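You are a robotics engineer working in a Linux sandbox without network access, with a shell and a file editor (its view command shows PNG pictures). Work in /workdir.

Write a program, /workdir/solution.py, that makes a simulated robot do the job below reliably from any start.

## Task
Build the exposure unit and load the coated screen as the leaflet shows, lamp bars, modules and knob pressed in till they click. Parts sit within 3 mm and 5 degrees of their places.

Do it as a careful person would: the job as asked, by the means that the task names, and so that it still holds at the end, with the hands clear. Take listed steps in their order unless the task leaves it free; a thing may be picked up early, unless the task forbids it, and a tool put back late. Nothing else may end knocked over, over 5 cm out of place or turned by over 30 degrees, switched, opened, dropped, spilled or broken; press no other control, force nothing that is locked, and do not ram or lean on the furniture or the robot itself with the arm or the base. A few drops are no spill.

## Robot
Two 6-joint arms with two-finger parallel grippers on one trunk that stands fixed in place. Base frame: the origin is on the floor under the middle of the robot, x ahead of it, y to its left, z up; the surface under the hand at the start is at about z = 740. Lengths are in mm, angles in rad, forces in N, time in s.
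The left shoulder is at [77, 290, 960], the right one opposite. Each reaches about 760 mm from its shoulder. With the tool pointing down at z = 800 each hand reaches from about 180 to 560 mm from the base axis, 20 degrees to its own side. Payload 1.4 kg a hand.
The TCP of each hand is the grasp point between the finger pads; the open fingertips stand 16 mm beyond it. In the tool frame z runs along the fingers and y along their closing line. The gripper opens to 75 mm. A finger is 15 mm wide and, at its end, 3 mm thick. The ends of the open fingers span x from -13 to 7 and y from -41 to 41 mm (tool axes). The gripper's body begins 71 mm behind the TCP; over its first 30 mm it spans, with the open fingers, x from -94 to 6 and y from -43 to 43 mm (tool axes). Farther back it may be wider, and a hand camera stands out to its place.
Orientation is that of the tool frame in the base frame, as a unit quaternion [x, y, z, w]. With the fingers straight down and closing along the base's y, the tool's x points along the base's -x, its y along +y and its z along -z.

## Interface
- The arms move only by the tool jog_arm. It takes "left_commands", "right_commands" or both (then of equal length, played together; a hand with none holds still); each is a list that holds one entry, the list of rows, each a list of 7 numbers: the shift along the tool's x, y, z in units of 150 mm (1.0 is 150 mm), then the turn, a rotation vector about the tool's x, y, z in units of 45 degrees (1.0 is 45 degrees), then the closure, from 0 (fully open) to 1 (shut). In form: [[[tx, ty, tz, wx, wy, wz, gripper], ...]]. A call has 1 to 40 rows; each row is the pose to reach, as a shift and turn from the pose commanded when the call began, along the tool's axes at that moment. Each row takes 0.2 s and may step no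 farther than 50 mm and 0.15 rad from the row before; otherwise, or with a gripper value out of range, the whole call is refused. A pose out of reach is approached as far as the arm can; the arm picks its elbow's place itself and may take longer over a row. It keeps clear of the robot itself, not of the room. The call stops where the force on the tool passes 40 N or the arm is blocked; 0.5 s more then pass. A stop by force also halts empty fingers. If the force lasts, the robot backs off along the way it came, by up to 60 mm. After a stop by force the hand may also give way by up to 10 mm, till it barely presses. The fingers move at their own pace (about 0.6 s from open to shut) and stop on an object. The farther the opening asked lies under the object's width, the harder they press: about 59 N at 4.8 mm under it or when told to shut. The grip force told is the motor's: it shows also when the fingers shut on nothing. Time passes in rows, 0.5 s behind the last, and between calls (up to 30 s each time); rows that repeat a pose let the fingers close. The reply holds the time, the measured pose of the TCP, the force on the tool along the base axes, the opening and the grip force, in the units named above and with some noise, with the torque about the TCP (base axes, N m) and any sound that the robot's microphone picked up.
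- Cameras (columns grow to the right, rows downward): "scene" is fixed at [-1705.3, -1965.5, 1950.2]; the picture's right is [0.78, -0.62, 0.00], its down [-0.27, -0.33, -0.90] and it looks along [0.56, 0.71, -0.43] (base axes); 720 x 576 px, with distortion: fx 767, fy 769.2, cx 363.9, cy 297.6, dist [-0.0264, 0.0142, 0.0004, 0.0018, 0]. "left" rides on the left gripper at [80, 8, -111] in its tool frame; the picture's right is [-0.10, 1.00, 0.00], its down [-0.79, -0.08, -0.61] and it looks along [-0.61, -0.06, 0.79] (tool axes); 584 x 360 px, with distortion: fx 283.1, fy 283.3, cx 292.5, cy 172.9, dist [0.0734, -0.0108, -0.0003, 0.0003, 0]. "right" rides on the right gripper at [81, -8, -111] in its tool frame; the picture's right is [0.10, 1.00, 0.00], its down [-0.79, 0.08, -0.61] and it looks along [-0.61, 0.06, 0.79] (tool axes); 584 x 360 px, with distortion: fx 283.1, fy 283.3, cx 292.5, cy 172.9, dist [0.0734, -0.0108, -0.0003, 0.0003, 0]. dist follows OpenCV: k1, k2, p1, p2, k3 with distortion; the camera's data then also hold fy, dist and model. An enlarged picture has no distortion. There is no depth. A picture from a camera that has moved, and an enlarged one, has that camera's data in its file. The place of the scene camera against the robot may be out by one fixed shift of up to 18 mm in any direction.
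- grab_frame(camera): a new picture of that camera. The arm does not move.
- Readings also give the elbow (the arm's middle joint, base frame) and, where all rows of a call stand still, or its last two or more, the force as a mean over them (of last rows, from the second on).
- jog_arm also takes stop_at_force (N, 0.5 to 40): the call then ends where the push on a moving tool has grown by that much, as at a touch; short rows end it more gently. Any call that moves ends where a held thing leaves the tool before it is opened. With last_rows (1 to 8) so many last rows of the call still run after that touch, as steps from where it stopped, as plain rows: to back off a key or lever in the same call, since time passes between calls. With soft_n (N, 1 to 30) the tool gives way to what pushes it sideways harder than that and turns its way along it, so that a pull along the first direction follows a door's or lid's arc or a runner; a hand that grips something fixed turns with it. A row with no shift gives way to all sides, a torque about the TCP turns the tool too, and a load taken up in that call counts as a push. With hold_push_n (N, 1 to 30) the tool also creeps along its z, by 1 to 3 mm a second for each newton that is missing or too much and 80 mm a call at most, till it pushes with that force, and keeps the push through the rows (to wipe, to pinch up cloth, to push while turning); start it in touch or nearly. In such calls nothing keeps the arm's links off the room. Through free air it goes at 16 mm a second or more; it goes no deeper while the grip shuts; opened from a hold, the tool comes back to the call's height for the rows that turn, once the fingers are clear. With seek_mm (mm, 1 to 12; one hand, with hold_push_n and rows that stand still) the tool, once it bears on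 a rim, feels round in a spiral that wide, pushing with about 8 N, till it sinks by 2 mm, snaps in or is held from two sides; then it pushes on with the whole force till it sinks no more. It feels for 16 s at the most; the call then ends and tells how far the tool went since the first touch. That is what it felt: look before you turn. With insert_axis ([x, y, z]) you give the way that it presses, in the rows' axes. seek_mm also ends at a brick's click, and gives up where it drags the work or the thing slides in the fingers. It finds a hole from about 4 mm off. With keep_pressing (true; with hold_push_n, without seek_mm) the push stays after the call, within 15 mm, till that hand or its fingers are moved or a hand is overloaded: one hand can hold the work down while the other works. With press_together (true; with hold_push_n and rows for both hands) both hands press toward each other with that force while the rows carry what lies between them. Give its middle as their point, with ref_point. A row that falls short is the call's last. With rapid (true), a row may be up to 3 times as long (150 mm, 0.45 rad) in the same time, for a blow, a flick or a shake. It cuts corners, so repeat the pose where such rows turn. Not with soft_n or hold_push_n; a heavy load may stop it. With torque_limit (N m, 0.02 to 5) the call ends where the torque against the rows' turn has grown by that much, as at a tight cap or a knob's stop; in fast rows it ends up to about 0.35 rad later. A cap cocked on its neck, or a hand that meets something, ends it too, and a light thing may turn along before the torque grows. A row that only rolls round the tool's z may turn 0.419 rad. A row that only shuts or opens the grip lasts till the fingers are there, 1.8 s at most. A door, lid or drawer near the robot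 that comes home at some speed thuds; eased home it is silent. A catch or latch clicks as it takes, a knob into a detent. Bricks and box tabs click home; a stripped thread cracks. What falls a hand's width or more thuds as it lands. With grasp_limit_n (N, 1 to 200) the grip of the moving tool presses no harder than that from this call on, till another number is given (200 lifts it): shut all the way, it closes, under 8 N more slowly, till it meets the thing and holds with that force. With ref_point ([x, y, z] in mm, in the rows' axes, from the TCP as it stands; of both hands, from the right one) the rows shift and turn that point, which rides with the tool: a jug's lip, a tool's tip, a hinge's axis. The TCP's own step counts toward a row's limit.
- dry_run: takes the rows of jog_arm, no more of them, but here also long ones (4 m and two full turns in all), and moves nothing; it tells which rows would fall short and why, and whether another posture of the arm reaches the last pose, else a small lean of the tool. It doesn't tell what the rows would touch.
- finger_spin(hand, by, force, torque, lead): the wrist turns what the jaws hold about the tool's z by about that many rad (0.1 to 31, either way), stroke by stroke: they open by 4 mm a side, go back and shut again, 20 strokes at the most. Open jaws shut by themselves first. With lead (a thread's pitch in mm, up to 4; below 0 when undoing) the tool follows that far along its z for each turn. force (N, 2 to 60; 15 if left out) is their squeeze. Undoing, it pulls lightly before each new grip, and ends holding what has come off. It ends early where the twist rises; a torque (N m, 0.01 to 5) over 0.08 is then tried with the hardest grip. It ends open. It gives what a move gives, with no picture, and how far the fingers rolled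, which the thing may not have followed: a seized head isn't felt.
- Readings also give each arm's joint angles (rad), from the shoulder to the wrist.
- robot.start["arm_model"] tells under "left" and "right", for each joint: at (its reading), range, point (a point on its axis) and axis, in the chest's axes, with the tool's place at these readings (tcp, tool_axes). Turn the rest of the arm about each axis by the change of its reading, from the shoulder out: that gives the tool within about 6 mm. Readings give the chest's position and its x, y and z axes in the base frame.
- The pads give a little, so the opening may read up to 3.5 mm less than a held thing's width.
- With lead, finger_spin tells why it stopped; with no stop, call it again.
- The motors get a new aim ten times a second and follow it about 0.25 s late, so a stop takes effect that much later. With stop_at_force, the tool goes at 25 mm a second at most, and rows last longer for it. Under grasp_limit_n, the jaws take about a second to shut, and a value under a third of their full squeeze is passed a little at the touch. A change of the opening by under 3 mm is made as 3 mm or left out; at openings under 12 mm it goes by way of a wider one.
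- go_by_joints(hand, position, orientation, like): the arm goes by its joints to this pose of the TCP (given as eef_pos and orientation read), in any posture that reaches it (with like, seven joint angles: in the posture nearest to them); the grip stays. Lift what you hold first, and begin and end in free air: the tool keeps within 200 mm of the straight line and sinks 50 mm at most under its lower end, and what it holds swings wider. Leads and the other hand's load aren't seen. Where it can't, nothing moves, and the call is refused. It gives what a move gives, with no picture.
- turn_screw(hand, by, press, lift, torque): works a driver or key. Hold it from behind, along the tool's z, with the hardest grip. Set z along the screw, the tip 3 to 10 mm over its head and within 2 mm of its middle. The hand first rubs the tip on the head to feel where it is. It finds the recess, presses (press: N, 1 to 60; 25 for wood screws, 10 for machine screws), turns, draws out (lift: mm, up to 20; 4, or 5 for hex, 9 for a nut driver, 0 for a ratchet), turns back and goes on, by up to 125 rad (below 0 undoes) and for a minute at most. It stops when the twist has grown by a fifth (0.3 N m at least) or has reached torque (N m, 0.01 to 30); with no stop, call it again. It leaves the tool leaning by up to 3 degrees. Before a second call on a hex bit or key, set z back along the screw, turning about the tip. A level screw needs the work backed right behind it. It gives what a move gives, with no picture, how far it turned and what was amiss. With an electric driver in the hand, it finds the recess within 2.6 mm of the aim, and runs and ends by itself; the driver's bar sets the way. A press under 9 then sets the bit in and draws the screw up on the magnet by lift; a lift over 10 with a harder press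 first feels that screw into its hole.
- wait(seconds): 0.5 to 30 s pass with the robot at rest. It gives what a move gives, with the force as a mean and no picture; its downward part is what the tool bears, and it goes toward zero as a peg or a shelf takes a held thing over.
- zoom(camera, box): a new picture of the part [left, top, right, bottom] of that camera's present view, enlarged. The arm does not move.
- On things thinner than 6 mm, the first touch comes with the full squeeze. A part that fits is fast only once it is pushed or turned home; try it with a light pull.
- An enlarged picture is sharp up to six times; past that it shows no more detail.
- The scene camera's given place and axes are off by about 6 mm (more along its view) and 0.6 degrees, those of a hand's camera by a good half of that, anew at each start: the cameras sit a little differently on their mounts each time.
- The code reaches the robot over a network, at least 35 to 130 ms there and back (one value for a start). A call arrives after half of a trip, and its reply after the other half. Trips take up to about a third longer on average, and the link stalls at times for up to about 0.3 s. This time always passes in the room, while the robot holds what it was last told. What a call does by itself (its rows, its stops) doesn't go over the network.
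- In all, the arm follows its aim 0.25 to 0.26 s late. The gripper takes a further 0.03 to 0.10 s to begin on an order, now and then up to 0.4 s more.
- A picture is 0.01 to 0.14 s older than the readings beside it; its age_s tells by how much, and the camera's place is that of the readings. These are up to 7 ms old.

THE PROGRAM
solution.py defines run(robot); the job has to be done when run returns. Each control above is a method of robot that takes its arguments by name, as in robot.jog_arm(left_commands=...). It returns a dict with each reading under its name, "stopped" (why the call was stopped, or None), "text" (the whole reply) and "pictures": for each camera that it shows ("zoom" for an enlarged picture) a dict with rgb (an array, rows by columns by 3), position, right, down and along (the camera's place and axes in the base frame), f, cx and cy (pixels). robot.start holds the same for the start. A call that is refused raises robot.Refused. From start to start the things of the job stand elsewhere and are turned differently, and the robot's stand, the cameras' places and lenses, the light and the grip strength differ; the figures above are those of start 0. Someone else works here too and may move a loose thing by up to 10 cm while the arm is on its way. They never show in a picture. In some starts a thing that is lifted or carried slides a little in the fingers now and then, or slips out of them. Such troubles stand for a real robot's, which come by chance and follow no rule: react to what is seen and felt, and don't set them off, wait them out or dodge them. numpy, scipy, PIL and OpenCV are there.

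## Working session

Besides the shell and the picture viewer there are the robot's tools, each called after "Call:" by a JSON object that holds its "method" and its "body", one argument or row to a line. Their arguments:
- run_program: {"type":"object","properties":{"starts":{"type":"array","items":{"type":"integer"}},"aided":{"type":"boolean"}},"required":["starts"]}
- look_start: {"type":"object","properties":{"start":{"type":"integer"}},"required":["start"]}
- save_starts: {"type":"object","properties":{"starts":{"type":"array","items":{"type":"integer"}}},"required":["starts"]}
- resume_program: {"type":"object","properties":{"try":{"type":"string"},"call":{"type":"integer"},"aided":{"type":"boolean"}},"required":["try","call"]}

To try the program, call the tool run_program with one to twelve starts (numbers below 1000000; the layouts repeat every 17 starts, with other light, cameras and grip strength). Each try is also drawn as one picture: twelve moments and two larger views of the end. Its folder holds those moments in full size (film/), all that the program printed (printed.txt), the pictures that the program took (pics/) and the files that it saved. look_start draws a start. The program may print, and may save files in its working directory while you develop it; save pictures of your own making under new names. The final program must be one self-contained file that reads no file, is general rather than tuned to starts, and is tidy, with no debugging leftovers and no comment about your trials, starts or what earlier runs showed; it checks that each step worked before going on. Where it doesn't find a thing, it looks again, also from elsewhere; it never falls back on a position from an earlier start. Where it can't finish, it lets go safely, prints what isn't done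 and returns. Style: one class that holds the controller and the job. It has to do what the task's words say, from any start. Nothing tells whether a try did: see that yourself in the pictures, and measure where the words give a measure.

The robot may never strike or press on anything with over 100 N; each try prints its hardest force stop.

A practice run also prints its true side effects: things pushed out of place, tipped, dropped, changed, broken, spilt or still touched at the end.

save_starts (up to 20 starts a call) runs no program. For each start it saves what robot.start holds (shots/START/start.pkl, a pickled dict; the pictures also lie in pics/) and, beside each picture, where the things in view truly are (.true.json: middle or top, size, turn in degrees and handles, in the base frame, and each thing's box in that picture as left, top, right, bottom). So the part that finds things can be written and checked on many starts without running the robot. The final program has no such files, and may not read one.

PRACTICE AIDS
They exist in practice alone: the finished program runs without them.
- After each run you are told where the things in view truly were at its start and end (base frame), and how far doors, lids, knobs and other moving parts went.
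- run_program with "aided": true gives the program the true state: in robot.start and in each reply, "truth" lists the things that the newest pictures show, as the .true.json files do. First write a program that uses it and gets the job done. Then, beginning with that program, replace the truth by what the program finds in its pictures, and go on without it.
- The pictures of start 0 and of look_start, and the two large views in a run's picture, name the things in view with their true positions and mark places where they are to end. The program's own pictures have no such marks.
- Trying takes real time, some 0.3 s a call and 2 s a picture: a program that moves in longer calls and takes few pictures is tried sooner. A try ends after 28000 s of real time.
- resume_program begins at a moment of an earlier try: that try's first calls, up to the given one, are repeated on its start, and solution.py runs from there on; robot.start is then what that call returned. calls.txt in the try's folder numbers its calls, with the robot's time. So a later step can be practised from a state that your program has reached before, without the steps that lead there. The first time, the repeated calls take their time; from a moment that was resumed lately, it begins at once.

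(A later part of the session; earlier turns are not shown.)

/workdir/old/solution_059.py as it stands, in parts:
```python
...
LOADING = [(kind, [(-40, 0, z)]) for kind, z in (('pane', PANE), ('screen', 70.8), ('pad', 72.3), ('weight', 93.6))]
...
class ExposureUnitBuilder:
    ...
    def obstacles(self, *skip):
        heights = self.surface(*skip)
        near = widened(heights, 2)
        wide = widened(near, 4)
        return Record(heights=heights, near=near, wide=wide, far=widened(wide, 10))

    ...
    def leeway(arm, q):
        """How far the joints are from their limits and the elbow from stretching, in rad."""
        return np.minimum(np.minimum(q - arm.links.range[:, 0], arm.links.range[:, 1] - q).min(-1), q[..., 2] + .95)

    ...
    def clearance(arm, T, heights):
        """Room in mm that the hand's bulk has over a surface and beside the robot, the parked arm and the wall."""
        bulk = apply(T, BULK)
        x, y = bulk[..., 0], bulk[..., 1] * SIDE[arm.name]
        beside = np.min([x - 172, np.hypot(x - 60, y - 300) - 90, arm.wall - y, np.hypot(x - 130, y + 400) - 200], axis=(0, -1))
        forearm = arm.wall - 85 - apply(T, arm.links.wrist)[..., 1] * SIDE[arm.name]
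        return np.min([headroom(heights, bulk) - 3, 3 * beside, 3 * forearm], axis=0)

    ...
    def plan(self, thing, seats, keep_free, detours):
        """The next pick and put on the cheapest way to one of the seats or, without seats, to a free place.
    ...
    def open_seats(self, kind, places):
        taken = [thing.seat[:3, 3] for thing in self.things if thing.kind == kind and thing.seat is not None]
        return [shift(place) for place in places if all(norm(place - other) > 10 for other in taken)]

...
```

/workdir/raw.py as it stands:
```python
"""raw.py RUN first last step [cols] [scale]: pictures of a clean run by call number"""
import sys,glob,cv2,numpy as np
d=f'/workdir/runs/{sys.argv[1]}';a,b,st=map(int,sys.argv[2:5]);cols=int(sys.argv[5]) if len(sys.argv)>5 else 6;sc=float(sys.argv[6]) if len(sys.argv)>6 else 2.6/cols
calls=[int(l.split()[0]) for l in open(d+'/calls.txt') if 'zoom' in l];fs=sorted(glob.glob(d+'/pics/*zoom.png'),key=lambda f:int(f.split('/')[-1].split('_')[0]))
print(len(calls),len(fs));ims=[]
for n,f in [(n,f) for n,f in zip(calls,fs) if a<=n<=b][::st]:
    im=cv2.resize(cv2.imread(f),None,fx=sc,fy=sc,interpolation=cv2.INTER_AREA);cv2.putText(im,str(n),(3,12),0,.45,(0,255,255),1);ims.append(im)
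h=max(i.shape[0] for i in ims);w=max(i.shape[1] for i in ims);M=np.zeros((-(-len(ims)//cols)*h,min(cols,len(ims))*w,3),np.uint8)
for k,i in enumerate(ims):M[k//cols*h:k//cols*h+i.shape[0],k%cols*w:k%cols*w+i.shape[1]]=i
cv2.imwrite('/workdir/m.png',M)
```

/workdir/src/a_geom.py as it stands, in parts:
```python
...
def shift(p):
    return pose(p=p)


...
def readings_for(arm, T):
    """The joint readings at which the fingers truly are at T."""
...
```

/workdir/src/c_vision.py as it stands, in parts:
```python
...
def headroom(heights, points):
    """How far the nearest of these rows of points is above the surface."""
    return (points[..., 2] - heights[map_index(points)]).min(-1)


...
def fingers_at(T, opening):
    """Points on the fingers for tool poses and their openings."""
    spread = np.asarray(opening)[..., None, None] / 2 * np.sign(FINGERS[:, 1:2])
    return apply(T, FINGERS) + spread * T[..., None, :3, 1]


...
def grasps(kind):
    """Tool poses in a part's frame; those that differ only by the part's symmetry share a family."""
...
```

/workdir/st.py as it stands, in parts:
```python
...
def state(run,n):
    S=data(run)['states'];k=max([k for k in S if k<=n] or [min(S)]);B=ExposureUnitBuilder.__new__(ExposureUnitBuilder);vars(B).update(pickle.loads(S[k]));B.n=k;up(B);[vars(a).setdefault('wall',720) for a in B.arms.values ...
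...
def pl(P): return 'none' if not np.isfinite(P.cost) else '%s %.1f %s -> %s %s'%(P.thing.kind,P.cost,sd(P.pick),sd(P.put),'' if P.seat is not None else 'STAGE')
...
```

View /workdir/m.png

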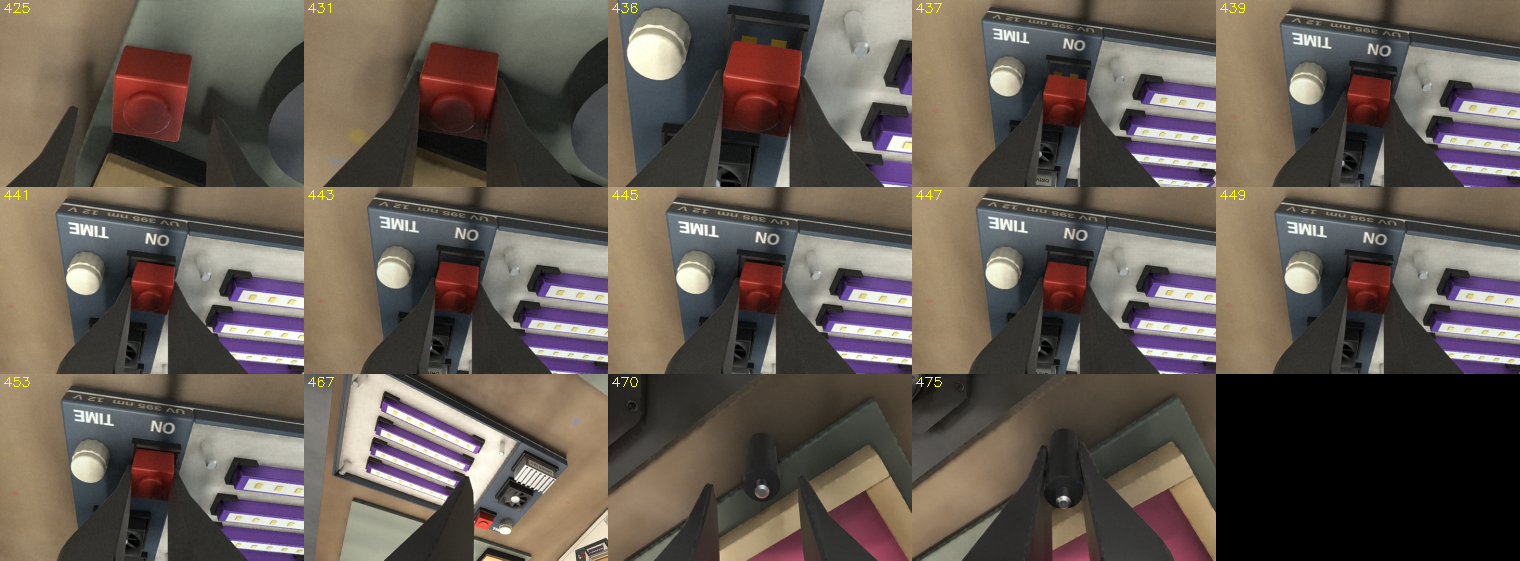

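Call:
{"method": "run_program", "body": {
  "starts": [512,513,514,515,516,529,530,531,532,533,534,535],
  "aided": false
}}

```text
start 512: the program ran to its end; ended at 1874 s after 1133 calls; force stops 0; side effects: none; picture: runs/060_start512/film.png
truly, at the start (base frame, mm): exposure unit case middle [490.0, 104.0, 759.0], turned -89.0 degrees; corner post middle [311.0, 461.0, 771.0], turned 98.0 degrees; corner post middle [453.0, 388.0, 780.0], turned -59.0 degrees; corner post middle [343.0, 234.0, 748.0], turned 0.0 degrees; corner post middle [499.0, 310.0, 780.0], turned -92.0 degrees; framed glass pane middle [626.0, 487.0, 755.0], turned 155.0 degrees; coated screen middle [419.0, 506.0, 758.0], turned 90.0 degrees; pressure pad middle [610.0, -150.0, 780.0], turned -84.0 degrees; ring weight middle [687.0, -323.0, 758.0], turned -16.0 degrees; lamp bar middle [526.0, -159.0, 757.0], turned -84.0 degrees; lamp bar middle [482.0, -163.0, 757.0], turned -84.0 degrees; lamp bar middle [335.0, -79.0, 754.0], turned -60.0 degrees; lamp bar middle [356.0, -218.0, 757.0], turned -8.0 degrees; lamp driver middle [554.0, -324.0, 764.0], turned -25.0 degrees; cooling fan middle [474.0, -294.0, 758.0], turned -84.0 degrees; switch module middle [376.0, -327.0, 760.0], turned -176.0 degrees
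truly, at the end (base frame, mm): exposure unit case middle [462.0, 103.0, 759.0], turned -90.0 degrees; corner post middle [391.0, 228.0, 783.0], turned 36.0 degrees; corner post middle [391.0, 57.0, 783.0], turned 55.0 degrees; corner post middle [533.0, 57.0, 783.0], turned 164.0 degrees; corner post middle [533.0, 229.0, 783.0], turned -62.0 degrees; framed glass pane middle [463.0, 142.0, 813.0], turned 90.0 degrees; coated screen middle [463.0, 142.0, 819.0], turned -90.0 degrees; pressure pad middle [463.0, 142.0, 843.0], turned 91.0 degrees; ring weight middle [463.0, 143.0, 845.0], turned -138.0 degrees; lamp bar middle [480.0, 143.0, 760.0], turned -90.0 degrees; lamp bar middle [516.0, 143.0, 760.0], turned -90.0 degrees; lamp bar middle [444.0, 143.0, 760.0], turned 90.0 degrees; lamp bar middle [408.0, 143.0, 760.0], turned 90.0 degrees; lamp driver middle [530.0, 3.0, 781.0], turned -90.0 degrees; cooling fan middle [474.0, 3.0, 775.0], turned 180.0 degrees; switch module middle [400.0, 21.0, 778.0], turned -90.0 degrees
Trying again, as the right arm was stopped (stopped in row 6 (right hand): the held thing left the tool; the commanded pose is now the measured one).
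Trying again, as the post is no longer where it was.
Trying again, as the left arm was stopped (stopped in row 3 (left hand): the arm was blocked; the commanded pose is now the measured one).
Trying again, as the pad is no longer where it was.
The unit is built and the screen is loaded.

start 513: the program ran to its end; ended at 1426 s after 913 calls; force stops 0; side effects: none; picture: runs/060_start513/film.png
truly, at the start (base frame, mm): exposure unit case middle [482.0, 48.0, 759.0], turned -94.0 degrees; corner post middle [387.0, 280.0, 780.0], turned 60.0 degrees; corner post middle [436.0, 266.0, 780.0], turned -89.0 degrees; corner post middle [314.0, 384.0, 771.0], turned -28.0 degrees; corner post middle [316.0, 233.0, 771.0], turned 72.0 degrees; framed glass pane middle [587.0, 412.0, 755.0], turned -79.0 degrees; coated screen middle [408.0, 393.0, 758.0], turned -89.0 degrees; pressure pad middle [623.0, -194.0, 780.0], turned -89.0 degrees; ring weight middle [658.0, -320.0, 760.0], turned -12.0 degrees; lamp bar middle [538.0, -196.0, 757.0], turned -89.0 degrees; lamp bar middle [338.0, -146.0, 757.0], turned 103.0 degrees; lamp bar middle [450.0, -198.0, 757.0], turned -89.0 degrees; lamp bar middle [406.0, -198.0, 757.0], turned -89.0 degrees; lamp driver middle [337.0, -379.0, 764.0], turned -176.0 degrees; cooling fan middle [481.0, -293.0, 758.0], turned -179.0 degrees; switch module middle [554.0, -330.0, 760.0], turned -94.0 degrees
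truly, at the end (base frame, mm): exposure unit case middle [454.0, 53.0, 759.0], turned -94.0 degrees; corner post middle [380.0, 12.0, 783.0], turned 177.0 degrees; corner post middle [522.0, 2.0, 783.0], turned 76.0 degrees; corner post middle [533.0, 174.0, 783.0], turned -172.0 degrees; corner post middle [391.0, 183.0, 783.0], turned -82.0 degrees; framed glass pane middle [457.0, 92.0, 813.0], turned -93.0 degrees; coated screen middle [457.0, 93.0, 819.0], turned 87.0 degrees; pressure pad middle [457.0, 94.0, 843.0], turned 87.0 degrees; ring weight middle [456.0, 94.0, 845.0], turned 44.0 degrees; lamp bar middle [439.0, 94.0, 760.0], turned -94.0 degrees; lamp bar middle [475.0, 92.0, 760.0], turned -94.0 degrees; lamp bar middle [511.0, 89.0, 760.0], turned -93.0 degrees; lamp bar middle [403.0, 96.0, 760.0], turned -94.0 degrees; lamp driver middle [516.0, -51.0, 781.0], turned -93.0 degrees; cooling fan middle [460.0, -47.0, 775.0], turned 177.0 degrees; switch module middle [387.0, -25.0, 778.0], turned 177.0 degrees
Trying again, as the switch is no longer where it was.
The unit is built and the screen is loaded.

start 514: the program ran to its end; ended at 1366 s after 871 calls; force stops 0; side effects: none; picture: runs/060_start514/film.png
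truly, at the start (base frame, mm): exposure unit case middle [450.0, 50.0, 759.0], turned -90.0 degrees; corner post middle [486.0, 290.0, 780.0], turned -39.0 degrees; corner post middle [302.0, 214.0, 771.0], turned 21.0 degrees; corner post middle [558.0, 318.0, 780.0], turned 60.0 degrees; corner post middle [393.0, 247.0, 780.0], turned -155.0 degrees; framed glass pane middle [570.0, 450.0, 755.0], turned 83.0 degrees; coated screen middle [333.0, 453.0, 758.0], turned 101.0 degrees; pressure pad middle [577.0, -174.0, 780.0], turned 83.0 degrees; ring weight middle [533.0, -330.0, 760.0], turned 11.0 degrees; lamp bar middle [479.0, -192.0, 757.0], turned -90.0 degrees; lamp bar middle [435.0, -192.0, 757.0], turned -90.0 degrees; lamp bar middle [391.0, -193.0, 757.0], turned -90.0 degrees; lamp bar middle [310.0, -154.0, 757.0], turned -180.0 degrees; lamp driver middle [311.0, -382.0, 762.0], turned -49.0 degrees; cooling fan middle [430.0, -385.0, 755.0], turned 68.0 degrees; switch module middle [368.0, -286.0, 760.0], turned 35.0 degrees
truly, at the end (base frame, mm): exposure unit case middle [423.0, 55.0, 759.0], turned -89.0 degrees; corner post middle [353.0, 8.0, 783.0], turned -22.0 degrees; corner post middle [349.0, 179.0, 783.0], turned -131.0 degrees; corner post middle [495.0, 10.0, 783.0], turned 10.0 degrees; framed glass pane middle [423.0, 94.0, 813.0], turned 91.0 degrees; coated screen middle [423.0, 95.0, 819.0], turned -88.0 degrees; pressure pad middle [422.0, 95.0, 843.0], turned 92.0 degrees; ring weight middle [422.0, 95.0, 845.0], turned 32.0 degrees; lamp bar middle [440.0, 95.0, 760.0], turned -89.0 degrees; lamp bar middle [404.0, 94.0, 760.0], turned -89.0 degrees; lamp bar middle [476.0, 96.0, 760.0], turned -89.0 degrees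; lamp bar middle [368.0, 94.0, 760.0], turned -89.0 degrees; lamp driver middle [493.0, -44.0, 781.0], turned 92.0 degrees; cooling fan middle [437.0, -45.0, 775.0], turned -179.0 degrees; timer knob middle [363.0, -68.0, 776.0], turned -127.0 degrees; red peg middle [320.0, -450.0, 748.0], turned -20.0 degrees
The unit is built and the screen is loaded.

start 515: the program ran to its end; ended at 1817 s after 1168 calls; force stops 0; side effects: none; picture: runs/060_start515/film.png
truly, at the start (base frame, mm): exposure unit case middle [530.0, 210.0, 759.0], turned -89.0 degrees; corner post middle [546.0, 413.0, 780.0], turned -19.0 degrees; corner post middle [670.0, 360.0, 771.0], turned 53.0 degrees; corner post middle [385.0, 362.0, 771.0], turned -106.0 degrees; corner post middle [454.0, 469.0, 780.0], turned 171.0 degrees; framed glass pane middle [650.0, 562.0, 755.0], turned -172.0 degrees; coated screen middle [377.0, 588.0, 758.0], turned -109.0 degrees; pressure pad middle [617.0, -39.0, 780.0], turned -92.0 degrees; ring weight middle [644.0, -224.0, 759.0], turned 135.0 degrees; lamp bar middle [297.0, -177.0, 747.0], turned -88.0 degrees; lamp bar middle [513.0, -14.0, 757.0], turned 62.0 degrees; lamp bar middle [444.0, -31.0, 757.0], turned -92.0 degrees; lamp bar middle [340.0, -10.0, 757.0], turned -144.0 degrees; lamp driver middle [674.0, -151.0, 763.0], turned 8.0 degrees; cooling fan middle [407.0, -218.0, 756.0], turned -78.0 degrees; switch module middle [560.0, -160.0, 760.0], turned -21.0 degrees
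truly, at the end (base frame, mm): exposure unit case middle [503.0, 213.0, 759.0], turned -90.0 degrees; corner post middle [433.0, 166.0, 783.0], turned -21.0 degrees; corner post middle [575.0, 167.0, 783.0], turned 169.0 degrees; corner post middle [573.0, 340.0, 783.0], turned -78.0 degrees; corner post middle [431.0, 338.0, 783.0], turned 171.0 degrees; framed glass pane middle [504.0, 254.0, 813.0], turned -90.0 degrees; coated screen middle [503.0, 254.0, 819.0], turned -89.0 degrees; pressure pad middle [503.0, 252.0, 843.0], turned 91.0 degrees; ring weight middle [503.0, 253.0, 845.0], turned -36.0 degrees; lamp bar middle [557.0, 253.0, 760.0], turned 90.0 degrees; lamp bar middle [521.0, 253.0, 760.0], turned -90.0 degrees; lamp bar middle [485.0, 253.0, 760.0], turned -90.0 degrees; lamp bar middle [449.0, 252.0, 760.0], turned 91.0 degrees; lamp driver middle [572.0, 113.0, 781.0], turned -90.0 degrees; cooling fan middle [516.0, 113.0, 775.0], turned 91.0 degrees; switch module middle [442.0, 130.0, 778.0], turned 90.0 degrees
The unit is built and the screen is loaded.

start 516: the program ran to its end; ended at 1489 s after 931 calls; force stops 0; side effects: none; picture: runs/060_start516/film.png
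truly, at the start (base frame, mm): exposure unit case middle [531.0, -1.0, 759.0], turned -90.0 degrees; corner post middle [561.0, 147.0, 770.0], turned -128.0 degrees; corner post middle [311.0, 226.0, 771.0], turned -44.0 degrees; corner post middle [310.0, 342.0, 771.0], turned 170.0 degrees; corner post middle [517.0, 146.0, 770.0], turned -13.0 degrees; framed glass pane middle [590.0, 295.0, 755.0], turned -90.0 degrees; coated screen middle [405.0, 330.0, 758.0], turned -90.0 degrees; pressure pad middle [614.0, -263.0, 780.0], turned -94.0 degrees; ring weight middle [592.0, -413.0, 760.0], turned -150.0 degrees; lamp bar middle [332.0, -176.0, 757.0], turned 118.0 degrees; lamp bar middle [482.0, -280.0, 757.0], turned 74.0 degrees; lamp bar middle [534.0, -271.0, 757.0], turned -103.0 degrees; lamp bar middle [407.0, -282.0, 757.0], turned -98.0 degrees; lamp driver middle [526.0, -388.0, 764.0], turned -94.0 degrees; cooling fan middle [466.0, -402.0, 758.0], turned 93.0 degrees; switch module middle [361.0, -406.0, 760.0], turned 112.0 degrees
truly, at the end (base frame, mm): exposure unit case middle [502.0, 7.0, 759.0], turned -90.0 degrees; corner post middle [572.0, -39.0, 783.0], turned 65.0 degrees; corner post middle [573.0, 133.0, 783.0], turned -146.0 degrees; corner post middle [431.0, 133.0, 783.0], turned 159.0 degrees; corner post middle [430.0, -39.0, 783.0], turned -97.0 degrees; framed glass pane middle [503.0, 46.0, 813.0], turned -90.0 degrees; coated screen middle [503.0, 48.0, 819.0], turned -90.0 degrees; pressure pad middle [502.0, 47.0, 843.0], turned -90.0 degrees; ring weight middle [502.0, 48.0, 845.0], turned -90.0 degrees; lamp bar middle [448.0, 47.0, 760.0], turned 90.0 degrees; lamp bar middle [484.0, 47.0, 760.0], turned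 90.0 degrees; lamp bar middle [556.0, 47.0, 760.0], turned -90.0 degrees; lamp bar middle [520.0, 47.0, 760.0], turned 90.0 degrees; lamp driver middle [569.0, -93.0, 781.0], turned 90.0 degrees; cooling fan middle [513.0, -93.0, 775.0], turned 90.0 degrees; switch module middle [439.0, -75.0, 778.0], turned -180.0 degrees
Trying again, as the post is no longer where it was.
Trying again, as the post is no longer where it was.
Trying again, as the post is no longer where it was.
The unit is built and the screen is loaded.

start 529: the program ran to its end; ended at 1664 s after 1015 calls; force stops 0; side effects: none; picture: runs/060_start529/film.png
truly, at the start (base frame, mm): exposure unit case middle [490.0, 104.0, 759.0], turned -89.0 degrees; corner post middle [311.0, 461.0, 771.0], turned 98.0 degrees; corner post middle [453.0, 388.0, 780.0], turned -59.0 degrees; corner post middle [343.0, 234.0, 748.0], turned 0.0 degrees; corner post middle [499.0, 310.0, 780.0], turned -92.0 degrees; framed glass pane middle [626.0, 487.0, 755.0], turned 155.0 degrees; coated screen middle [419.0, 506.0, 758.0], turned 90.0 degrees; pressure pad middle [610.0, -150.0, 780.0], turned -84.0 degrees; ring weight middle [687.0, -323.0, 758.0], turned -16.0 degrees; lamp bar middle [526.0, -159.0, 757.0], turned -84.0 degrees; lamp bar middle [482.0, -163.0, 757.0], turned -84.0 degrees; lamp bar middle [335.0, -79.0, 754.0], turned -60.0 degrees; lamp bar middle [356.0, -218.0, 757.0], turned -8.0 degrees; lamp driver middle [554.0, -324.0, 764.0], turned -25.0 degrees; cooling fan middle [474.0, -294.0, 758.0], turned -84.0 degrees; switch module middle [376.0, -327.0, 760.0], turned -176.0 degrees
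truly, at the end (base frame, mm): exposure unit case middle [459.0, 103.0, 759.0], turned -88.0 degrees; corner post middle [525.0, 232.0, 783.0], turned -80.0 degrees; corner post middle [389.0, 55.0, 783.0], turned 104.0 degrees; corner post middle [531.0, 60.0, 783.0], turned -157.0 degrees; corner post middle [383.0, 227.0, 783.0], turned 95.0 degrees; framed glass pane middle [457.0, 144.0, 813.0], turned 92.0 degrees; coated screen middle [457.0, 144.0, 819.0], turned -88.0 degrees; pressure pad middle [457.0, 145.0, 843.0], turned 92.0 degrees; ring weight middle [776.0, -370.0, 751.0], turned -26.0 degrees; lamp bar middle [511.0, 145.0, 760.0], turned -88.0 degrees; lamp bar middle [475.0, 144.0, 760.0], turned -88.0 degrees; lamp bar middle [439.0, 143.0, 760.0], turned -88.0 degrees; lamp driver middle [530.0, 6.0, 781.0], turned -88.0 degrees; cooling fan middle [474.0, 4.0, 775.0], turned 2.0 degrees; red peg middle [370.0, -400.0, 748.0], turned -20.0 degrees; red peg middle [370.0, -478.0, 748.0], turned 10.0 degrees
Trying again, as the left arm was stopped (stopped in row 7 (left hand): the arm was blocked; the commanded pose is now the measured one).
Trying again, as the weight is no longer where it was.
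Trying again, as there is no way to take the weight.
Trying again, as there is no way to take the weight.
Trying again, as there is no way to take the weight.
Trying again, as there is no way to take the weight.
Trying again, as there is no way to take the weight.
Trying again, as there is no way to take the weight.
Trying again, as there is no way to take the weight.
Trying again, as there is no way to take the weight.
Trying again, as there is no way to take the weight.
Giving up.
Not in place: 1 x weight

start 530: the program ran to its end; ended at 1354 s after 831 calls; force stops 0; side effects: none; picture: runs/060_start530/film.png
truly, at the start (base frame, mm): exposure unit case middle [482.0, 48.0, 759.0], turned -94.0 degrees; corner post middle [387.0, 280.0, 780.0], turned 60.0 degrees; corner post middle [436.0, 266.0, 780.0], turned -89.0 degrees; corner post middle [314.0, 384.0, 771.0], turned -28.0 degrees; corner post middle [316.0, 233.0, 771.0], turned 72.0 degrees; framed glass pane middle [587.0, 412.0, 755.0], turned -79.0 degrees; coated screen middle [408.0, 393.0, 758.0], turned -89.0 degrees; pressure pad middle [623.0, -194.0, 780.0], turned -89.0 degrees; ring weight middle [658.0, -320.0, 760.0], turned -12.0 degrees; lamp bar middle [538.0, -196.0, 757.0], turned -89.0 degrees; lamp bar middle [338.0, -146.0, 757.0], turned 103.0 degrees; lamp bar middle [450.0, -198.0, 757.0], turned -89.0 degrees; lamp bar middle [406.0, -198.0, 757.0], turned -89.0 degrees; lamp driver middle [337.0, -379.0, 764.0], turned -176.0 degrees; cooling fan middle [481.0, -293.0, 758.0], turned -179.0 degrees; switch module middle [554.0, -330.0, 760.0], turned -94.0 degrees
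truly, at the end (base frame, mm): exposure unit case middle [452.0, 52.0, 759.0], turned -93.0 degrees; corner post middle [379.0, 10.0, 783.0], turned -66.0 degrees; corner post middle [529.0, 174.0, 783.0], turned 78.0 degrees; corner post middle [388.0, 182.0, 783.0], turned 179.0 degrees; corner post middle [520.0, 2.0, 783.0], turned -100.0 degrees; framed glass pane middle [455.0, 93.0, 813.0], turned -93.0 degrees; coated screen middle [455.0, 93.0, 819.0], turned 87.0 degrees; pressure pad middle [454.0, 93.0, 843.0], turned 87.0 degrees; ring weight middle [455.0, 93.0, 845.0], turned 43.0 degrees; lamp bar middle [400.0, 95.0, 760.0], turned -93.0 degrees; lamp bar middle [472.0, 91.0, 760.0], turned -93.0 degrees; lamp bar middle [508.0, 89.0, 760.0], turned -93.0 degrees; lamp bar middle [436.0, 93.0, 760.0], turned -93.0 degrees; lamp driver middle [515.0, -51.0, 781.0], turned -93.0 degrees; cooling fan middle [459.0, -48.0, 775.0], turned -3.0 degrees; switch module middle [386.0, -26.0, 778.0], turned -3.0 degrees
The unit is built and the screen is loaded.

start 531: the program ran to its end; ended at 1496 s after 942 calls; force stops 0; side effects: none; picture: runs/060_start531/film.png
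truly, at the start (base frame, mm): exposure unit case middle [450.0, 50.0, 759.0], turned -90.0 degrees; corner post middle [486.0, 290.0, 780.0], turned -39.0 degrees; corner post middle [302.0, 214.0, 771.0], turned 21.0 degrees; corner post middle [558.0, 318.0, 780.0], turned 60.0 degrees; corner post middle [393.0, 247.0, 780.0], turned -155.0 degrees; framed glass pane middle [570.0, 450.0, 755.0], turned 83.0 degrees; coated screen middle [333.0, 453.0, 758.0], turned 101.0 degrees; pressure pad middle [577.0, -174.0, 780.0], turned 83.0 degrees; ring weight middle [533.0, -330.0, 760.0], turned 11.0 degrees; lamp bar middle [479.0, -192.0, 757.0], turned -90.0 degrees; lamp bar middle [435.0, -192.0, 757.0], turned -90.0 degrees; lamp bar middle [391.0, -193.0, 757.0], turned -90.0 degrees; lamp bar middle [310.0, -154.0, 757.0], turned -180.0 degrees; lamp driver middle [311.0, -382.0, 762.0], turned -49.0 degrees; cooling fan middle [430.0, -385.0, 755.0], turned 68.0 degrees; switch module middle [368.0, -286.0, 760.0], turned 35.0 degrees
truly, at the end (base frame, mm): exposure unit case middle [423.0, 56.0, 759.0], turned -89.0 degrees; corner post middle [349.0, 180.0, 783.0], turned -170.0 degrees; corner post middle [495.0, 12.0, 783.0], turned 126.0 degrees; corner post middle [353.0, 9.0, 783.0], turned -120.0 degrees; framed glass pane middle [423.0, 97.0, 813.0], turned 91.0 degrees; coated screen middle [424.0, 96.0, 819.0], turned -88.0 degrees; pressure pad middle [421.0, 96.0, 843.0], turned -88.0 degrees; ring weight middle [422.0, 96.0, 845.0], turned 48.0 degrees; lamp bar middle [440.0, 97.0, 760.0], turned -88.0 degrees; lamp bar middle [476.0, 97.0, 760.0], turned -88.0 degrees; lamp bar middle [404.0, 96.0, 760.0], turned -89.0 degrees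; lamp bar middle [368.0, 95.0, 760.0], turned -88.0 degrees; lamp driver middle [493.0, -42.0, 781.0], turned 91.0 degrees; cooling fan middle [437.0, -44.0, 775.0], turned -89.0 degrees; switch module middle [363.0, -27.0, 778.0], turned 91.0 degrees; timer knob middle [364.0, -67.0, 776.0], turned -135.0 degrees
Trying again, as the pad does not sit in its place.
The unit is built and the screen is loaded.

start 532: the program ran to its end; ended at 1714 s after 1100 calls; force stops 0; side effects: none; picture: runs/060_start532/film.png
truly, at the start (base frame, mm): exposure unit case middle [530.0, 210.0, 759.0], turned -89.0 degrees; corner post middle [546.0, 413.0, 780.0], turned -19.0 degrees; corner post middle [670.0, 360.0, 771.0], turned 53.0 degrees; corner post middle [385.0, 362.0, 771.0], turned -106.0 degrees; corner post middle [454.0, 469.0, 780.0], turned 171.0 degrees; framed glass pane middle [650.0, 562.0, 755.0], turned -172.0 degrees; coated screen middle [377.0, 588.0, 758.0], turned -109.0 degrees; pressure pad middle [617.0, -39.0, 780.0], turned -92.0 degrees; ring weight middle [644.0, -224.0, 759.0], turned 135.0 degrees; lamp bar middle [297.0, -177.0, 747.0], turned -88.0 degrees; lamp bar middle [513.0, -14.0, 757.0], turned 62.0 degrees; lamp bar middle [444.0, -31.0, 757.0], turned -92.0 degrees; lamp bar middle [340.0, -10.0, 757.0], turned -144.0 degrees; lamp driver middle [674.0, -151.0, 763.0], turned 8.0 degrees; cooling fan middle [407.0, -218.0, 756.0], turned -78.0 degrees; switch module middle [560.0, -160.0, 760.0], turned -21.0 degrees
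truly, at the end (base frame, mm): exposure unit case middle [508.0, 214.0, 759.0], turned -90.0 degrees; corner post middle [436.0, 340.0, 783.0], turned 151.0 degrees; corner post middle [579.0, 169.0, 783.0], turned -124.0 degrees; corner post middle [438.0, 168.0, 783.0], turned 71.0 degrees; corner post middle [578.0, 341.0, 783.0], turned 124.0 degrees; framed glass pane middle [509.0, 255.0, 813.0], turned -90.0 degrees; coated screen middle [507.0, 255.0, 819.0], turned -90.0 degrees; pressure pad middle [507.0, 254.0, 843.0], turned 91.0 degrees; ring weight middle [507.0, 254.0, 845.0], turned 150.0 degrees; lamp bar middle [526.0, 255.0, 760.0], turned 90.0 degrees; lamp bar middle [490.0, 254.0, 760.0], turned -90.0 degrees; lamp bar middle [454.0, 254.0, 760.0], turned 90.0 degrees; lamp driver middle [577.0, 115.0, 781.0], turned 90.0 degrees; cooling fan middle [521.0, 115.0, 775.0], turned 90.0 degrees; switch module middle [447.0, 132.0, 778.0], turned 90.0 degrees; timer knob middle [447.0, 92.0, 776.0], turned -119.0 degrees
The unit is built and the screen is loaded.

start 533: the program ran to its end; ended at 1486 s after 904 calls; force stops 0; side effects: none; picture: runs/060_start533/film.png
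truly, at the start (base frame, mm): exposure unit case middle [531.0, -1.0, 759.0], turned -90.0 degrees; corner post middle [561.0, 147.0, 770.0], turned -128.0 degrees; corner post middle [311.0, 226.0, 771.0], turned -44.0 degrees; corner post middle [310.0, 342.0, 771.0], turned 170.0 degrees; corner post middle [517.0, 146.0, 770.0], turned -13.0 degrees; framed glass pane middle [590.0, 295.0, 755.0], turned -90.0 degrees; coated screen middle [405.0, 330.0, 758.0], turned -90.0 degrees; pressure pad middle [614.0, -263.0, 780.0], turned -94.0 degrees; ring weight middle [592.0, -413.0, 760.0], turned -150.0 degrees; lamp bar middle [332.0, -176.0, 757.0], turned 118.0 degrees; lamp bar middle [482.0, -280.0, 757.0], turned 74.0 degrees; lamp bar middle [534.0, -271.0, 757.0], turned -103.0 degrees; lamp bar middle [407.0, -282.0, 757.0], turned -98.0 degrees; lamp driver middle [526.0, -388.0, 764.0], turned -94.0 degrees; cooling fan middle [466.0, -402.0, 758.0], turned 93.0 degrees; switch module middle [361.0, -406.0, 760.0], turned 112.0 degrees
truly, at the end (base frame, mm): exposure unit case middle [504.0, 7.0, 759.0], turned -90.0 degrees; corner post middle [575.0, -39.0, 783.0], turned -56.0 degrees; corner post middle [574.0, 133.0, 783.0], turned -146.0 degrees; corner post middle [432.0, 132.0, 783.0], turned 68.0 degrees; corner post middle [433.0, -40.0, 783.0], turned -51.0 degrees; framed glass pane middle [505.0, 45.0, 813.0], turned -90.0 degrees; coated screen middle [504.0, 46.0, 819.0], turned -90.0 degrees; pressure pad middle [504.0, 47.0, 843.0], turned -90.0 degrees; ring weight middle [504.0, 47.0, 845.0], turned -90.0 degrees; lamp bar middle [522.0, 47.0, 760.0], turned -89.0 degrees; lamp bar middle [558.0, 47.0, 760.0], turned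 91.0 degrees; lamp bar middle [486.0, 46.0, 760.0], turned -89.0 degrees; lamp bar middle [450.0, 46.0, 760.0], turned -89.0 degrees; lamp driver middle [573.0, -93.0, 781.0], turned 91.0 degrees; cooling fan middle [517.0, -93.0, 775.0], turned 1.0 degrees; switch module middle [443.0, -76.0, 778.0], turned -179.0 degrees
The unit is built and the screen is loaded.

start 534: the program ran to its end; ended at 1722 s after 1083 calls; force stops 0; side effects: none; picture: runs/060_start534/film.png
truly, at the start (base frame, mm): exposure unit case middle [512.0, 195.0, 759.0], turned -89.0 degrees; corner post middle [441.0, 435.0, 780.0], turned -135.0 degrees; corner post middle [413.0, 383.0, 771.0], turned -3.0 degrees; corner post middle [315.0, 558.0, 771.0], turned 59.0 degrees; corner post middle [350.0, 387.0, 771.0], turned 136.0 degrees; framed glass pane middle [615.0, 583.0, 755.0], turned 81.0 degrees; coated screen middle [412.0, 574.0, 758.0], turned -91.0 degrees; pressure pad middle [615.0, -58.0, 780.0], turned -74.0 degrees; ring weight middle [691.0, -196.0, 757.0], turned 65.0 degrees; lamp bar middle [535.0, -40.0, 757.0], turned -90.0 degrees; lamp bar middle [491.0, -40.0, 757.0], turned -90.0 degrees; lamp bar middle [447.0, -40.0, 757.0], turned -90.0 degrees; lamp bar middle [354.0, 25.0, 757.0], turned 118.0 degrees; lamp driver middle [543.0, -191.0, 764.0], turned 28.0 degrees; cooling fan middle [368.0, -81.0, 758.0], turned 44.0 degrees; switch module middle [328.0, -182.0, 760.0], turned 133.0 degrees
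truly, at the end (base frame, mm): exposure unit case middle [482.0, 193.0, 759.0], turned -89.0 degrees; corner post middle [553.0, 148.0, 783.0], turned -138.0 degrees; corner post middle [408.0, 318.0, 783.0], turned 102.0 degrees; corner post middle [550.0, 320.0, 783.0], turned 45.0 degrees; corner post middle [411.0, 146.0, 783.0], turned -131.0 degrees; framed glass pane middle [481.0, 234.0, 813.0], turned 91.0 degrees; coated screen middle [481.0, 233.0, 819.0], turned -89.0 degrees; pressure pad middle [481.0, 233.0, 843.0], turned 91.0 degrees; ring weight middle [481.0, 234.0, 845.0], turned -95.0 degrees; lamp bar middle [499.0, 233.0, 760.0], turned -89.0 degrees; lamp bar middle [463.0, 233.0, 760.0], turned -89.0 degrees; lamp bar middle [427.0, 232.0, 760.0], turned -89.0 degrees; lamp bar middle [535.0, 234.0, 760.0], turned -89.0 degrees; lamp driver middle [551.0, 94.0, 781.0], turned 91.0 degrees; cooling fan middle [495.0, 93.0, 775.0], turned -89.0 degrees; switch module middle [421.0, 110.0, 778.0], turned -179.0 degrees
The unit is built and the screen is loaded.

start 535: the program ran to its end; ended at 1701 s after 1024 calls; force stops 0; side effects: none; picture: runs/060_start535/film.png
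truly, at the start (base frame, mm): exposure unit case middle [500.0, 50.0, 759.0], turned -90.0 degrees; corner post middle [349.0, 205.0, 771.0], turned 64.0 degrees; corner post middle [386.0, 268.0, 780.0], turned -143.0 degrees; corner post middle [461.0, 211.0, 771.0], turned 88.0 degrees; corner post middle [563.0, 290.0, 780.0], turned 106.0 degrees; framed glass pane middle [606.0, 419.0, 755.0], turned -15.0 degrees; coated screen middle [397.0, 435.0, 758.0], turned 72.0 degrees; pressure pad middle [621.0, -219.0, 780.0], turned -93.0 degrees; ring weight middle [387.0, -366.0, 760.0], turned -171.0 degrees; lamp bar middle [537.0, -215.0, 757.0], turned -93.0 degrees; lamp bar middle [493.0, -213.0, 757.0], turned -93.0 degrees; lamp bar middle [449.0, -211.0, 757.0], turned -93.0 degrees; lamp bar middle [341.0, -194.0, 757.0], turned -89.0 degrees; lamp driver middle [401.0, -240.0, 764.0], turned -103.0 degrees; cooling fan middle [662.0, -371.0, 758.0], turned -147.0 degrees; switch module middle [517.0, -350.0, 760.0], turned -155.0 degrees
truly, at the end (base frame, mm): exposure unit case middle [470.0, 56.0, 759.0], turned -90.0 degrees; corner post middle [541.0, 182.0, 783.0], turned 42.0 degrees; corner post middle [399.0, 11.0, 783.0], turned 138.0 degrees; corner post middle [399.0, 182.0, 783.0], turned -64.0 degrees; corner post middle [541.0, 10.0, 783.0], turned 71.0 degrees; framed glass pane middle [471.0, 97.0, 813.0], turned -90.0 degrees; coated screen middle [470.0, 96.0, 819.0], turned -90.0 degrees; pressure pad middle [469.0, 97.0, 843.0], turned -90.0 degrees; ring weight middle [470.0, 97.0, 845.0], turned 121.0 degrees; lamp bar middle [488.0, 96.0, 760.0], turned -90.0 degrees; lamp bar middle [452.0, 96.0, 760.0], turned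 -90.0 degrees; lamp bar middle [416.0, 96.0, 760.0], turned -90.0 degrees; lamp bar middle [524.0, 96.0, 760.0], turned -90.0 degrees; lamp driver middle [538.0, -44.0, 781.0], turned -89.0 degrees; cooling fan middle [482.0, -44.0, 775.0], turned 90.0 degrees; switch module middle [408.0, -26.0, 778.0], turned -90.0 degrees
Trying again, as the right arm was stopped (stopped in row 6 (right hand): the arm was blocked; the commanded pose is now the measured one).
The unit is built and the screen is loaded.
```

```bash
cd /workdir; tail -3 runs/060_start529/calls.txt; python3 raw.py 060_start529 885 935 1 6; cat > t28.py <<'E'
from st import *
B=state('053_start431',1166);w=[t for t in B.things if t.kind=='weight'][0];arm=B.arms['right']
print(arm.links.base,arm.links.range.round(2).tolist())
seats=B.open_seats(*LOADING[3])
for x in (700,720,740,750,760,770,776,790):
    w.T=shift((x,-370,740));P=B.plan(w,seats,(),True);print(x,pl(P))
ways=grasps('weight');ob=B.obstacles(w)
for x in (760,776,790):
    T=shift((x,-370,740))@ways.T;T=T[T[:,2,2]<-.2]
    tl=np.degrees(np.arccos(-T[:,2,2])).round();l0=B.leeway(arm,readings_for(arm,T));l1=B.leeway(arm,readings_for(arm,shift(45*Z)@T))
    bulk=B.clearance(arm,T,ob.far);room=headroom(ob.near,fingers_at(T,52+0*tl));q=readings_for(arm,T)
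    for t in np.unique(tl):
      for side in (1,-1):
        m=np.flatnonzero((tl==t)&(T[:,2,0]*side>0))
        if len(m) and t>25:
            k=m[np.argmax(np.minimum(l0,l1)[m])];print(x,t,'cam up' if side>0 else 'cam down','lee %.2f %.2f bulk %.0f room %.1f'%(l0[k],l1[k],bulk[k],room[k]),q[k])
E
python3 t28.py; sed -n '/^def joints/,/^def /p;/^def readings_for/,/^def /p' src/a_geom.py src/c_vision.py src/d_core.py; grep -n "^BULK" -A4 src/*.py
```

```text
1013 1656.7 s zoom
1014 1662.6 s jog_arm
1015 1663.7 s jog_arm
317 317
[  60.  -300.1  960. ] [[-2.58, 3.02], [-1.54, 2.06], [-1.54, 1.48], [-3.11, -0.03], [-1.54, 1.54], [-2.06, 2.06]]
700 weight 13.1 r@[ 694 -368  758] t45 ask0 m16 -> r@[398 257 767] t45 ask0 m16 STAGE
720 weight 14.1 r@[ 714 -369  758] t45 ask0 m16 -> r@[386 257 767] t45 ask0 m16 STAGE
740 none
750 none
760 none
770 none
776 none
790 none
760 30.0 cam up lee -0.38 -0.38 bulk -237 room -223.6 [-0.09  1.59 -1.33  0.28  0.    0.05]
760 30.0 cam down lee -0.38 -0.38 bulk -49 room 2.4 [-0.11  1.52 -1.33 -0.71  0.1   0.08]
760 38.0 cam up lee -0.38 -0.38 bulk -255 room -134.2 [ 0.01  1.61 -1.33  0.29 -0.32  0.51]
760 38.0 cam down lee -0.38 -0.38 bulk -12 room 3.2 [-0.12  1.54 -1.33 -0.86  0.11  0.07]
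760 45.0 cam up lee -0.38 -0.38 bulk -271 room -240.5 [ 0.08  1.64 -1.33  0.23 -0.58  0.78]
760 45.0 cam down lee -0.38 -0.38 bulk 8 room 2.8 [-0.12  1.57 -1.33 -1.02  0.13  0.07]
760 52.0 cam up lee -0.38 -0.38 bulk -286 room -232.6 [ 0.1   1.66 -1.33  0.24 -0.73  0.82]
760 52.0 cam down lee -0.20 -0.20 bulk -11 room 2.6 [-0.1   1.53 -1.15 -1.29  0.02 -0.04]
760 60.0 cam up lee -0.38 -0.38 bulk -276 room -224.6 [ 0.13  1.7  -1.33  0.23 -0.88  0.86]
760 60.0 cam down lee 0.22 0.25 bulk -30 room 2.6 [-0.1   1.37 -0.73 -1.69  0.01 -0.03]
760 68.0 cam up lee -0.38 -0.38 bulk -254 room -212.2 [ 0.14  1.73 -1.33  0.2  -1.05  0.92]
760 68.0 cam down lee 0.41 0.46 bulk -48 room 2.7 [-0.1   1.34 -0.54 -1.98  0.01 -0.03]
760 75.0 cam up lee -0.38 -0.38 bulk -244 room -199.6 [ 0.15  1.76 -1.33  0.1  -1.22  1.01]
760 75.0 cam down lee 0.51 0.57 bulk -65 room 3.0 [-0.1   1.36 -0.44 -2.23  0.01 -0.02]
776 30.0 cam up lee -0.38 -0.38 bulk -227 room -220.2 [-0.09  1.59 -1.33  0.28  0.    0.05]
776 30.0 cam down lee -0.38 -0.38 bulk -82 room -34.7 [-0.11  1.52 -1.33 -0.71  0.1   0.08]
776 38.0 cam up lee -0.38 -0.38 bulk -255 room -167.0 [ 0.01  1.61 -1.33  0.29 -0.32  0.51]
776 38.0 cam down lee -0.38 -0.38 bulk -45 room 0.5 [-0.11  1.54 -1.33 -0.86  0.11  0.07]
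776 45.0 cam up lee -0.38 -0.38 bulk -271 room -252.4 [ 0.08  1.63 -1.33  0.23 -0.58  0.78]
776 45.0 cam down lee -0.38 -0.38 bulk -10 room 2.8 [-0.12  1.57 -1.33 -1.02  0.13  0.07]
776 52.0 cam up lee -0.38 -0.38 bulk -287 room -265.4 [ 0.1   1.66 -1.33  0.24 -0.73  0.82]
776 52.0 cam down lee -0.38 -0.38 bulk -11 room 2.6 [-0.12  1.61 -1.33 -1.19  0.14  0.06]
776 60.0 cam up lee -0.38 -0.38 bulk -302 room -257.4 [ 0.12  1.69 -1.33  0.23 -0.89  0.87]
776 60.0 cam down lee -0.04 0.01 bulk -30 room 2.6 [-0.1   1.5  -0.99 -1.55  0.01 -0.03]
776 68.0 cam up lee -0.38 -0.38 bulk -287 room -245.0 [ 0.14  1.73 -1.33  0.19 -1.05  0.92]
776 68.0 cam down lee 0.23 0.29 bulk -48 room 2.7 [-0.09  1.42 -0.72 -1.88  0.01 -0.03]
776 75.0 cam up lee -0.38 -0.38 bulk -277 room -232.4 [ 0.15  1.76 -1.33  0.1  -1.23  1.02]
776 75.0 cam down lee 0.35 0.43 bulk -65 room 3.0 [-0.09  1.43 -0.6  -2.14  0.01 -0.02]
790 30.0 cam up lee -0.38 -0.38 bulk -218 room -212.9 [-0.09  1.59 -1.33  0.28  0.01  0.05]
790 30.0 cam down lee -0.38 -0.38 bulk -111 room -63.4 [-0.11  1.52 -1.33 -0.71  0.1   0.07]
790 38.0 cam up lee -0.38 -0.38 bulk -255 room -195.7 [ 0.01  1.61 -1.33  0.29 -0.33  0.51]
790 38.0 cam down lee -0.38 -0.38 bulk -73 room -32.5 [-0.11  1.54 -1.33 -0.86  0.11  0.07]
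790 45.0 cam up lee -0.38 -0.38 bulk -271 room -230.8 [ 0.07  1.63 -1.33  0.23 -0.58  0.78]
790 45.0 cam down lee -0.38 -0.38 bulk -38 room -3.1 [-0.11  1.57 -1.33 -1.02  0.12  0.06]
790 52.0 cam up lee -0.38 -0.38 bulk -287 room -253.5 [ 0.1   1.66 -1.33  0.24 -0.73  0.83]
790 52.0 cam down lee -0.38 -0.38 bulk -11 room 2.6 [-0.12  1.61 -1.33 -1.19  0.14  0.06]
790 60.0 cam up lee -0.38 -0.38 bulk -302 room -281.2 [ 0.12  1.69 -1.33  0.23 -0.89  0.87]
790 60.0 cam down lee -0.38 -0.38 bulk -30 room 2.6 [-0.12  1.66 -1.33 -1.37  0.15  0.05]
790 68.0 cam up lee -0.38 -0.38 bulk -316 room -273.7 [ 0.14  1.72 -1.33  0.19 -1.05  0.93]
790 68.0 cam down lee 0.01 0.10 bulk -48 room -7.7 [-0.09  1.53 -0.94 -1.76  0.01 -0.03]
790 75.0 cam up lee -0.38 -0.38 bulk -305 room -261.1 [ 0.15  1.76 -1.33  0.09 -1.23  1.03]
790 75.0 cam down lee 0.19 0.28 bulk -65 room -14.3 [-0.09  1.5  -0.76 -2.05  0.   -0.02]
def joints(links, T):
    """Joint angles for tool poses; beyond the reach the elbow comes out straight."""
    R = T[..., :3, :3]
    wrist = apply(T, links.wrist) - links.base
    swing = np.arctan2(wrist[..., 1], wrist[..., 0])
    M = turn(2, -swing) @ R @ DOWN
    pitch = np.arctan2(M[..., 0, 2], M[..., 2, 2])
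    out = np.hypot(wrist[..., 0], wrist[..., 1]) - links.shoulder + links.drop * np.sin(pitch)
    up = wrist[..., 2] + links.drop * np.cos(pitch)
    fore = norm(links.fore)
    bend = np.arccos(np.clip((out ** 2 + up ** 2 - links.upper ** 2 - fore ** 2) / (2 * links.upper * fore), -1, 1))
    shoulder = np.arctan2(out, up) - np.arctan2(fore * np.sin(bend), links.upper + fore * np.cos(bend))
    elbow = bend - np.arctan2(links.fore[0], links.fore[2])
    return np.stack([swing, shoulder, elbow, pitch - shoulder - elbow, -np.arcsin(np.clip(M[..., 1, 2], -1, 1)),
                     np.arctan2(M[..., 1, 0], M[..., 1, 1])], axis=-1)


# How far each joint trails its command through friction (rad), and how far it yields (rad per N mm).
LAG = np.array([3.5, 8, 7, 7, 5, 4]) / 1000
GIVE = 1 / np.array([80e3, 80e3, 80e3, 10e3, 10e3, 10e3])


def strain(links, q, force, point):
def readings_for(arm, T):
    """The joint readings at which the fingers truly are at T."""
    error = arm.error
    base, camera = offset_pose(error[:6], arm.links.base), arm.mount @ offset_pose(error[15:])
    q = joints(arm.links, inv(base) @ T @ (arm.eye @ inv(camera)))
    return q - joint_errors(error, q - error[6:12] * DEG)


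# ---------------------------------------------------------------- matching models to pictures

def project(picture, points):
```

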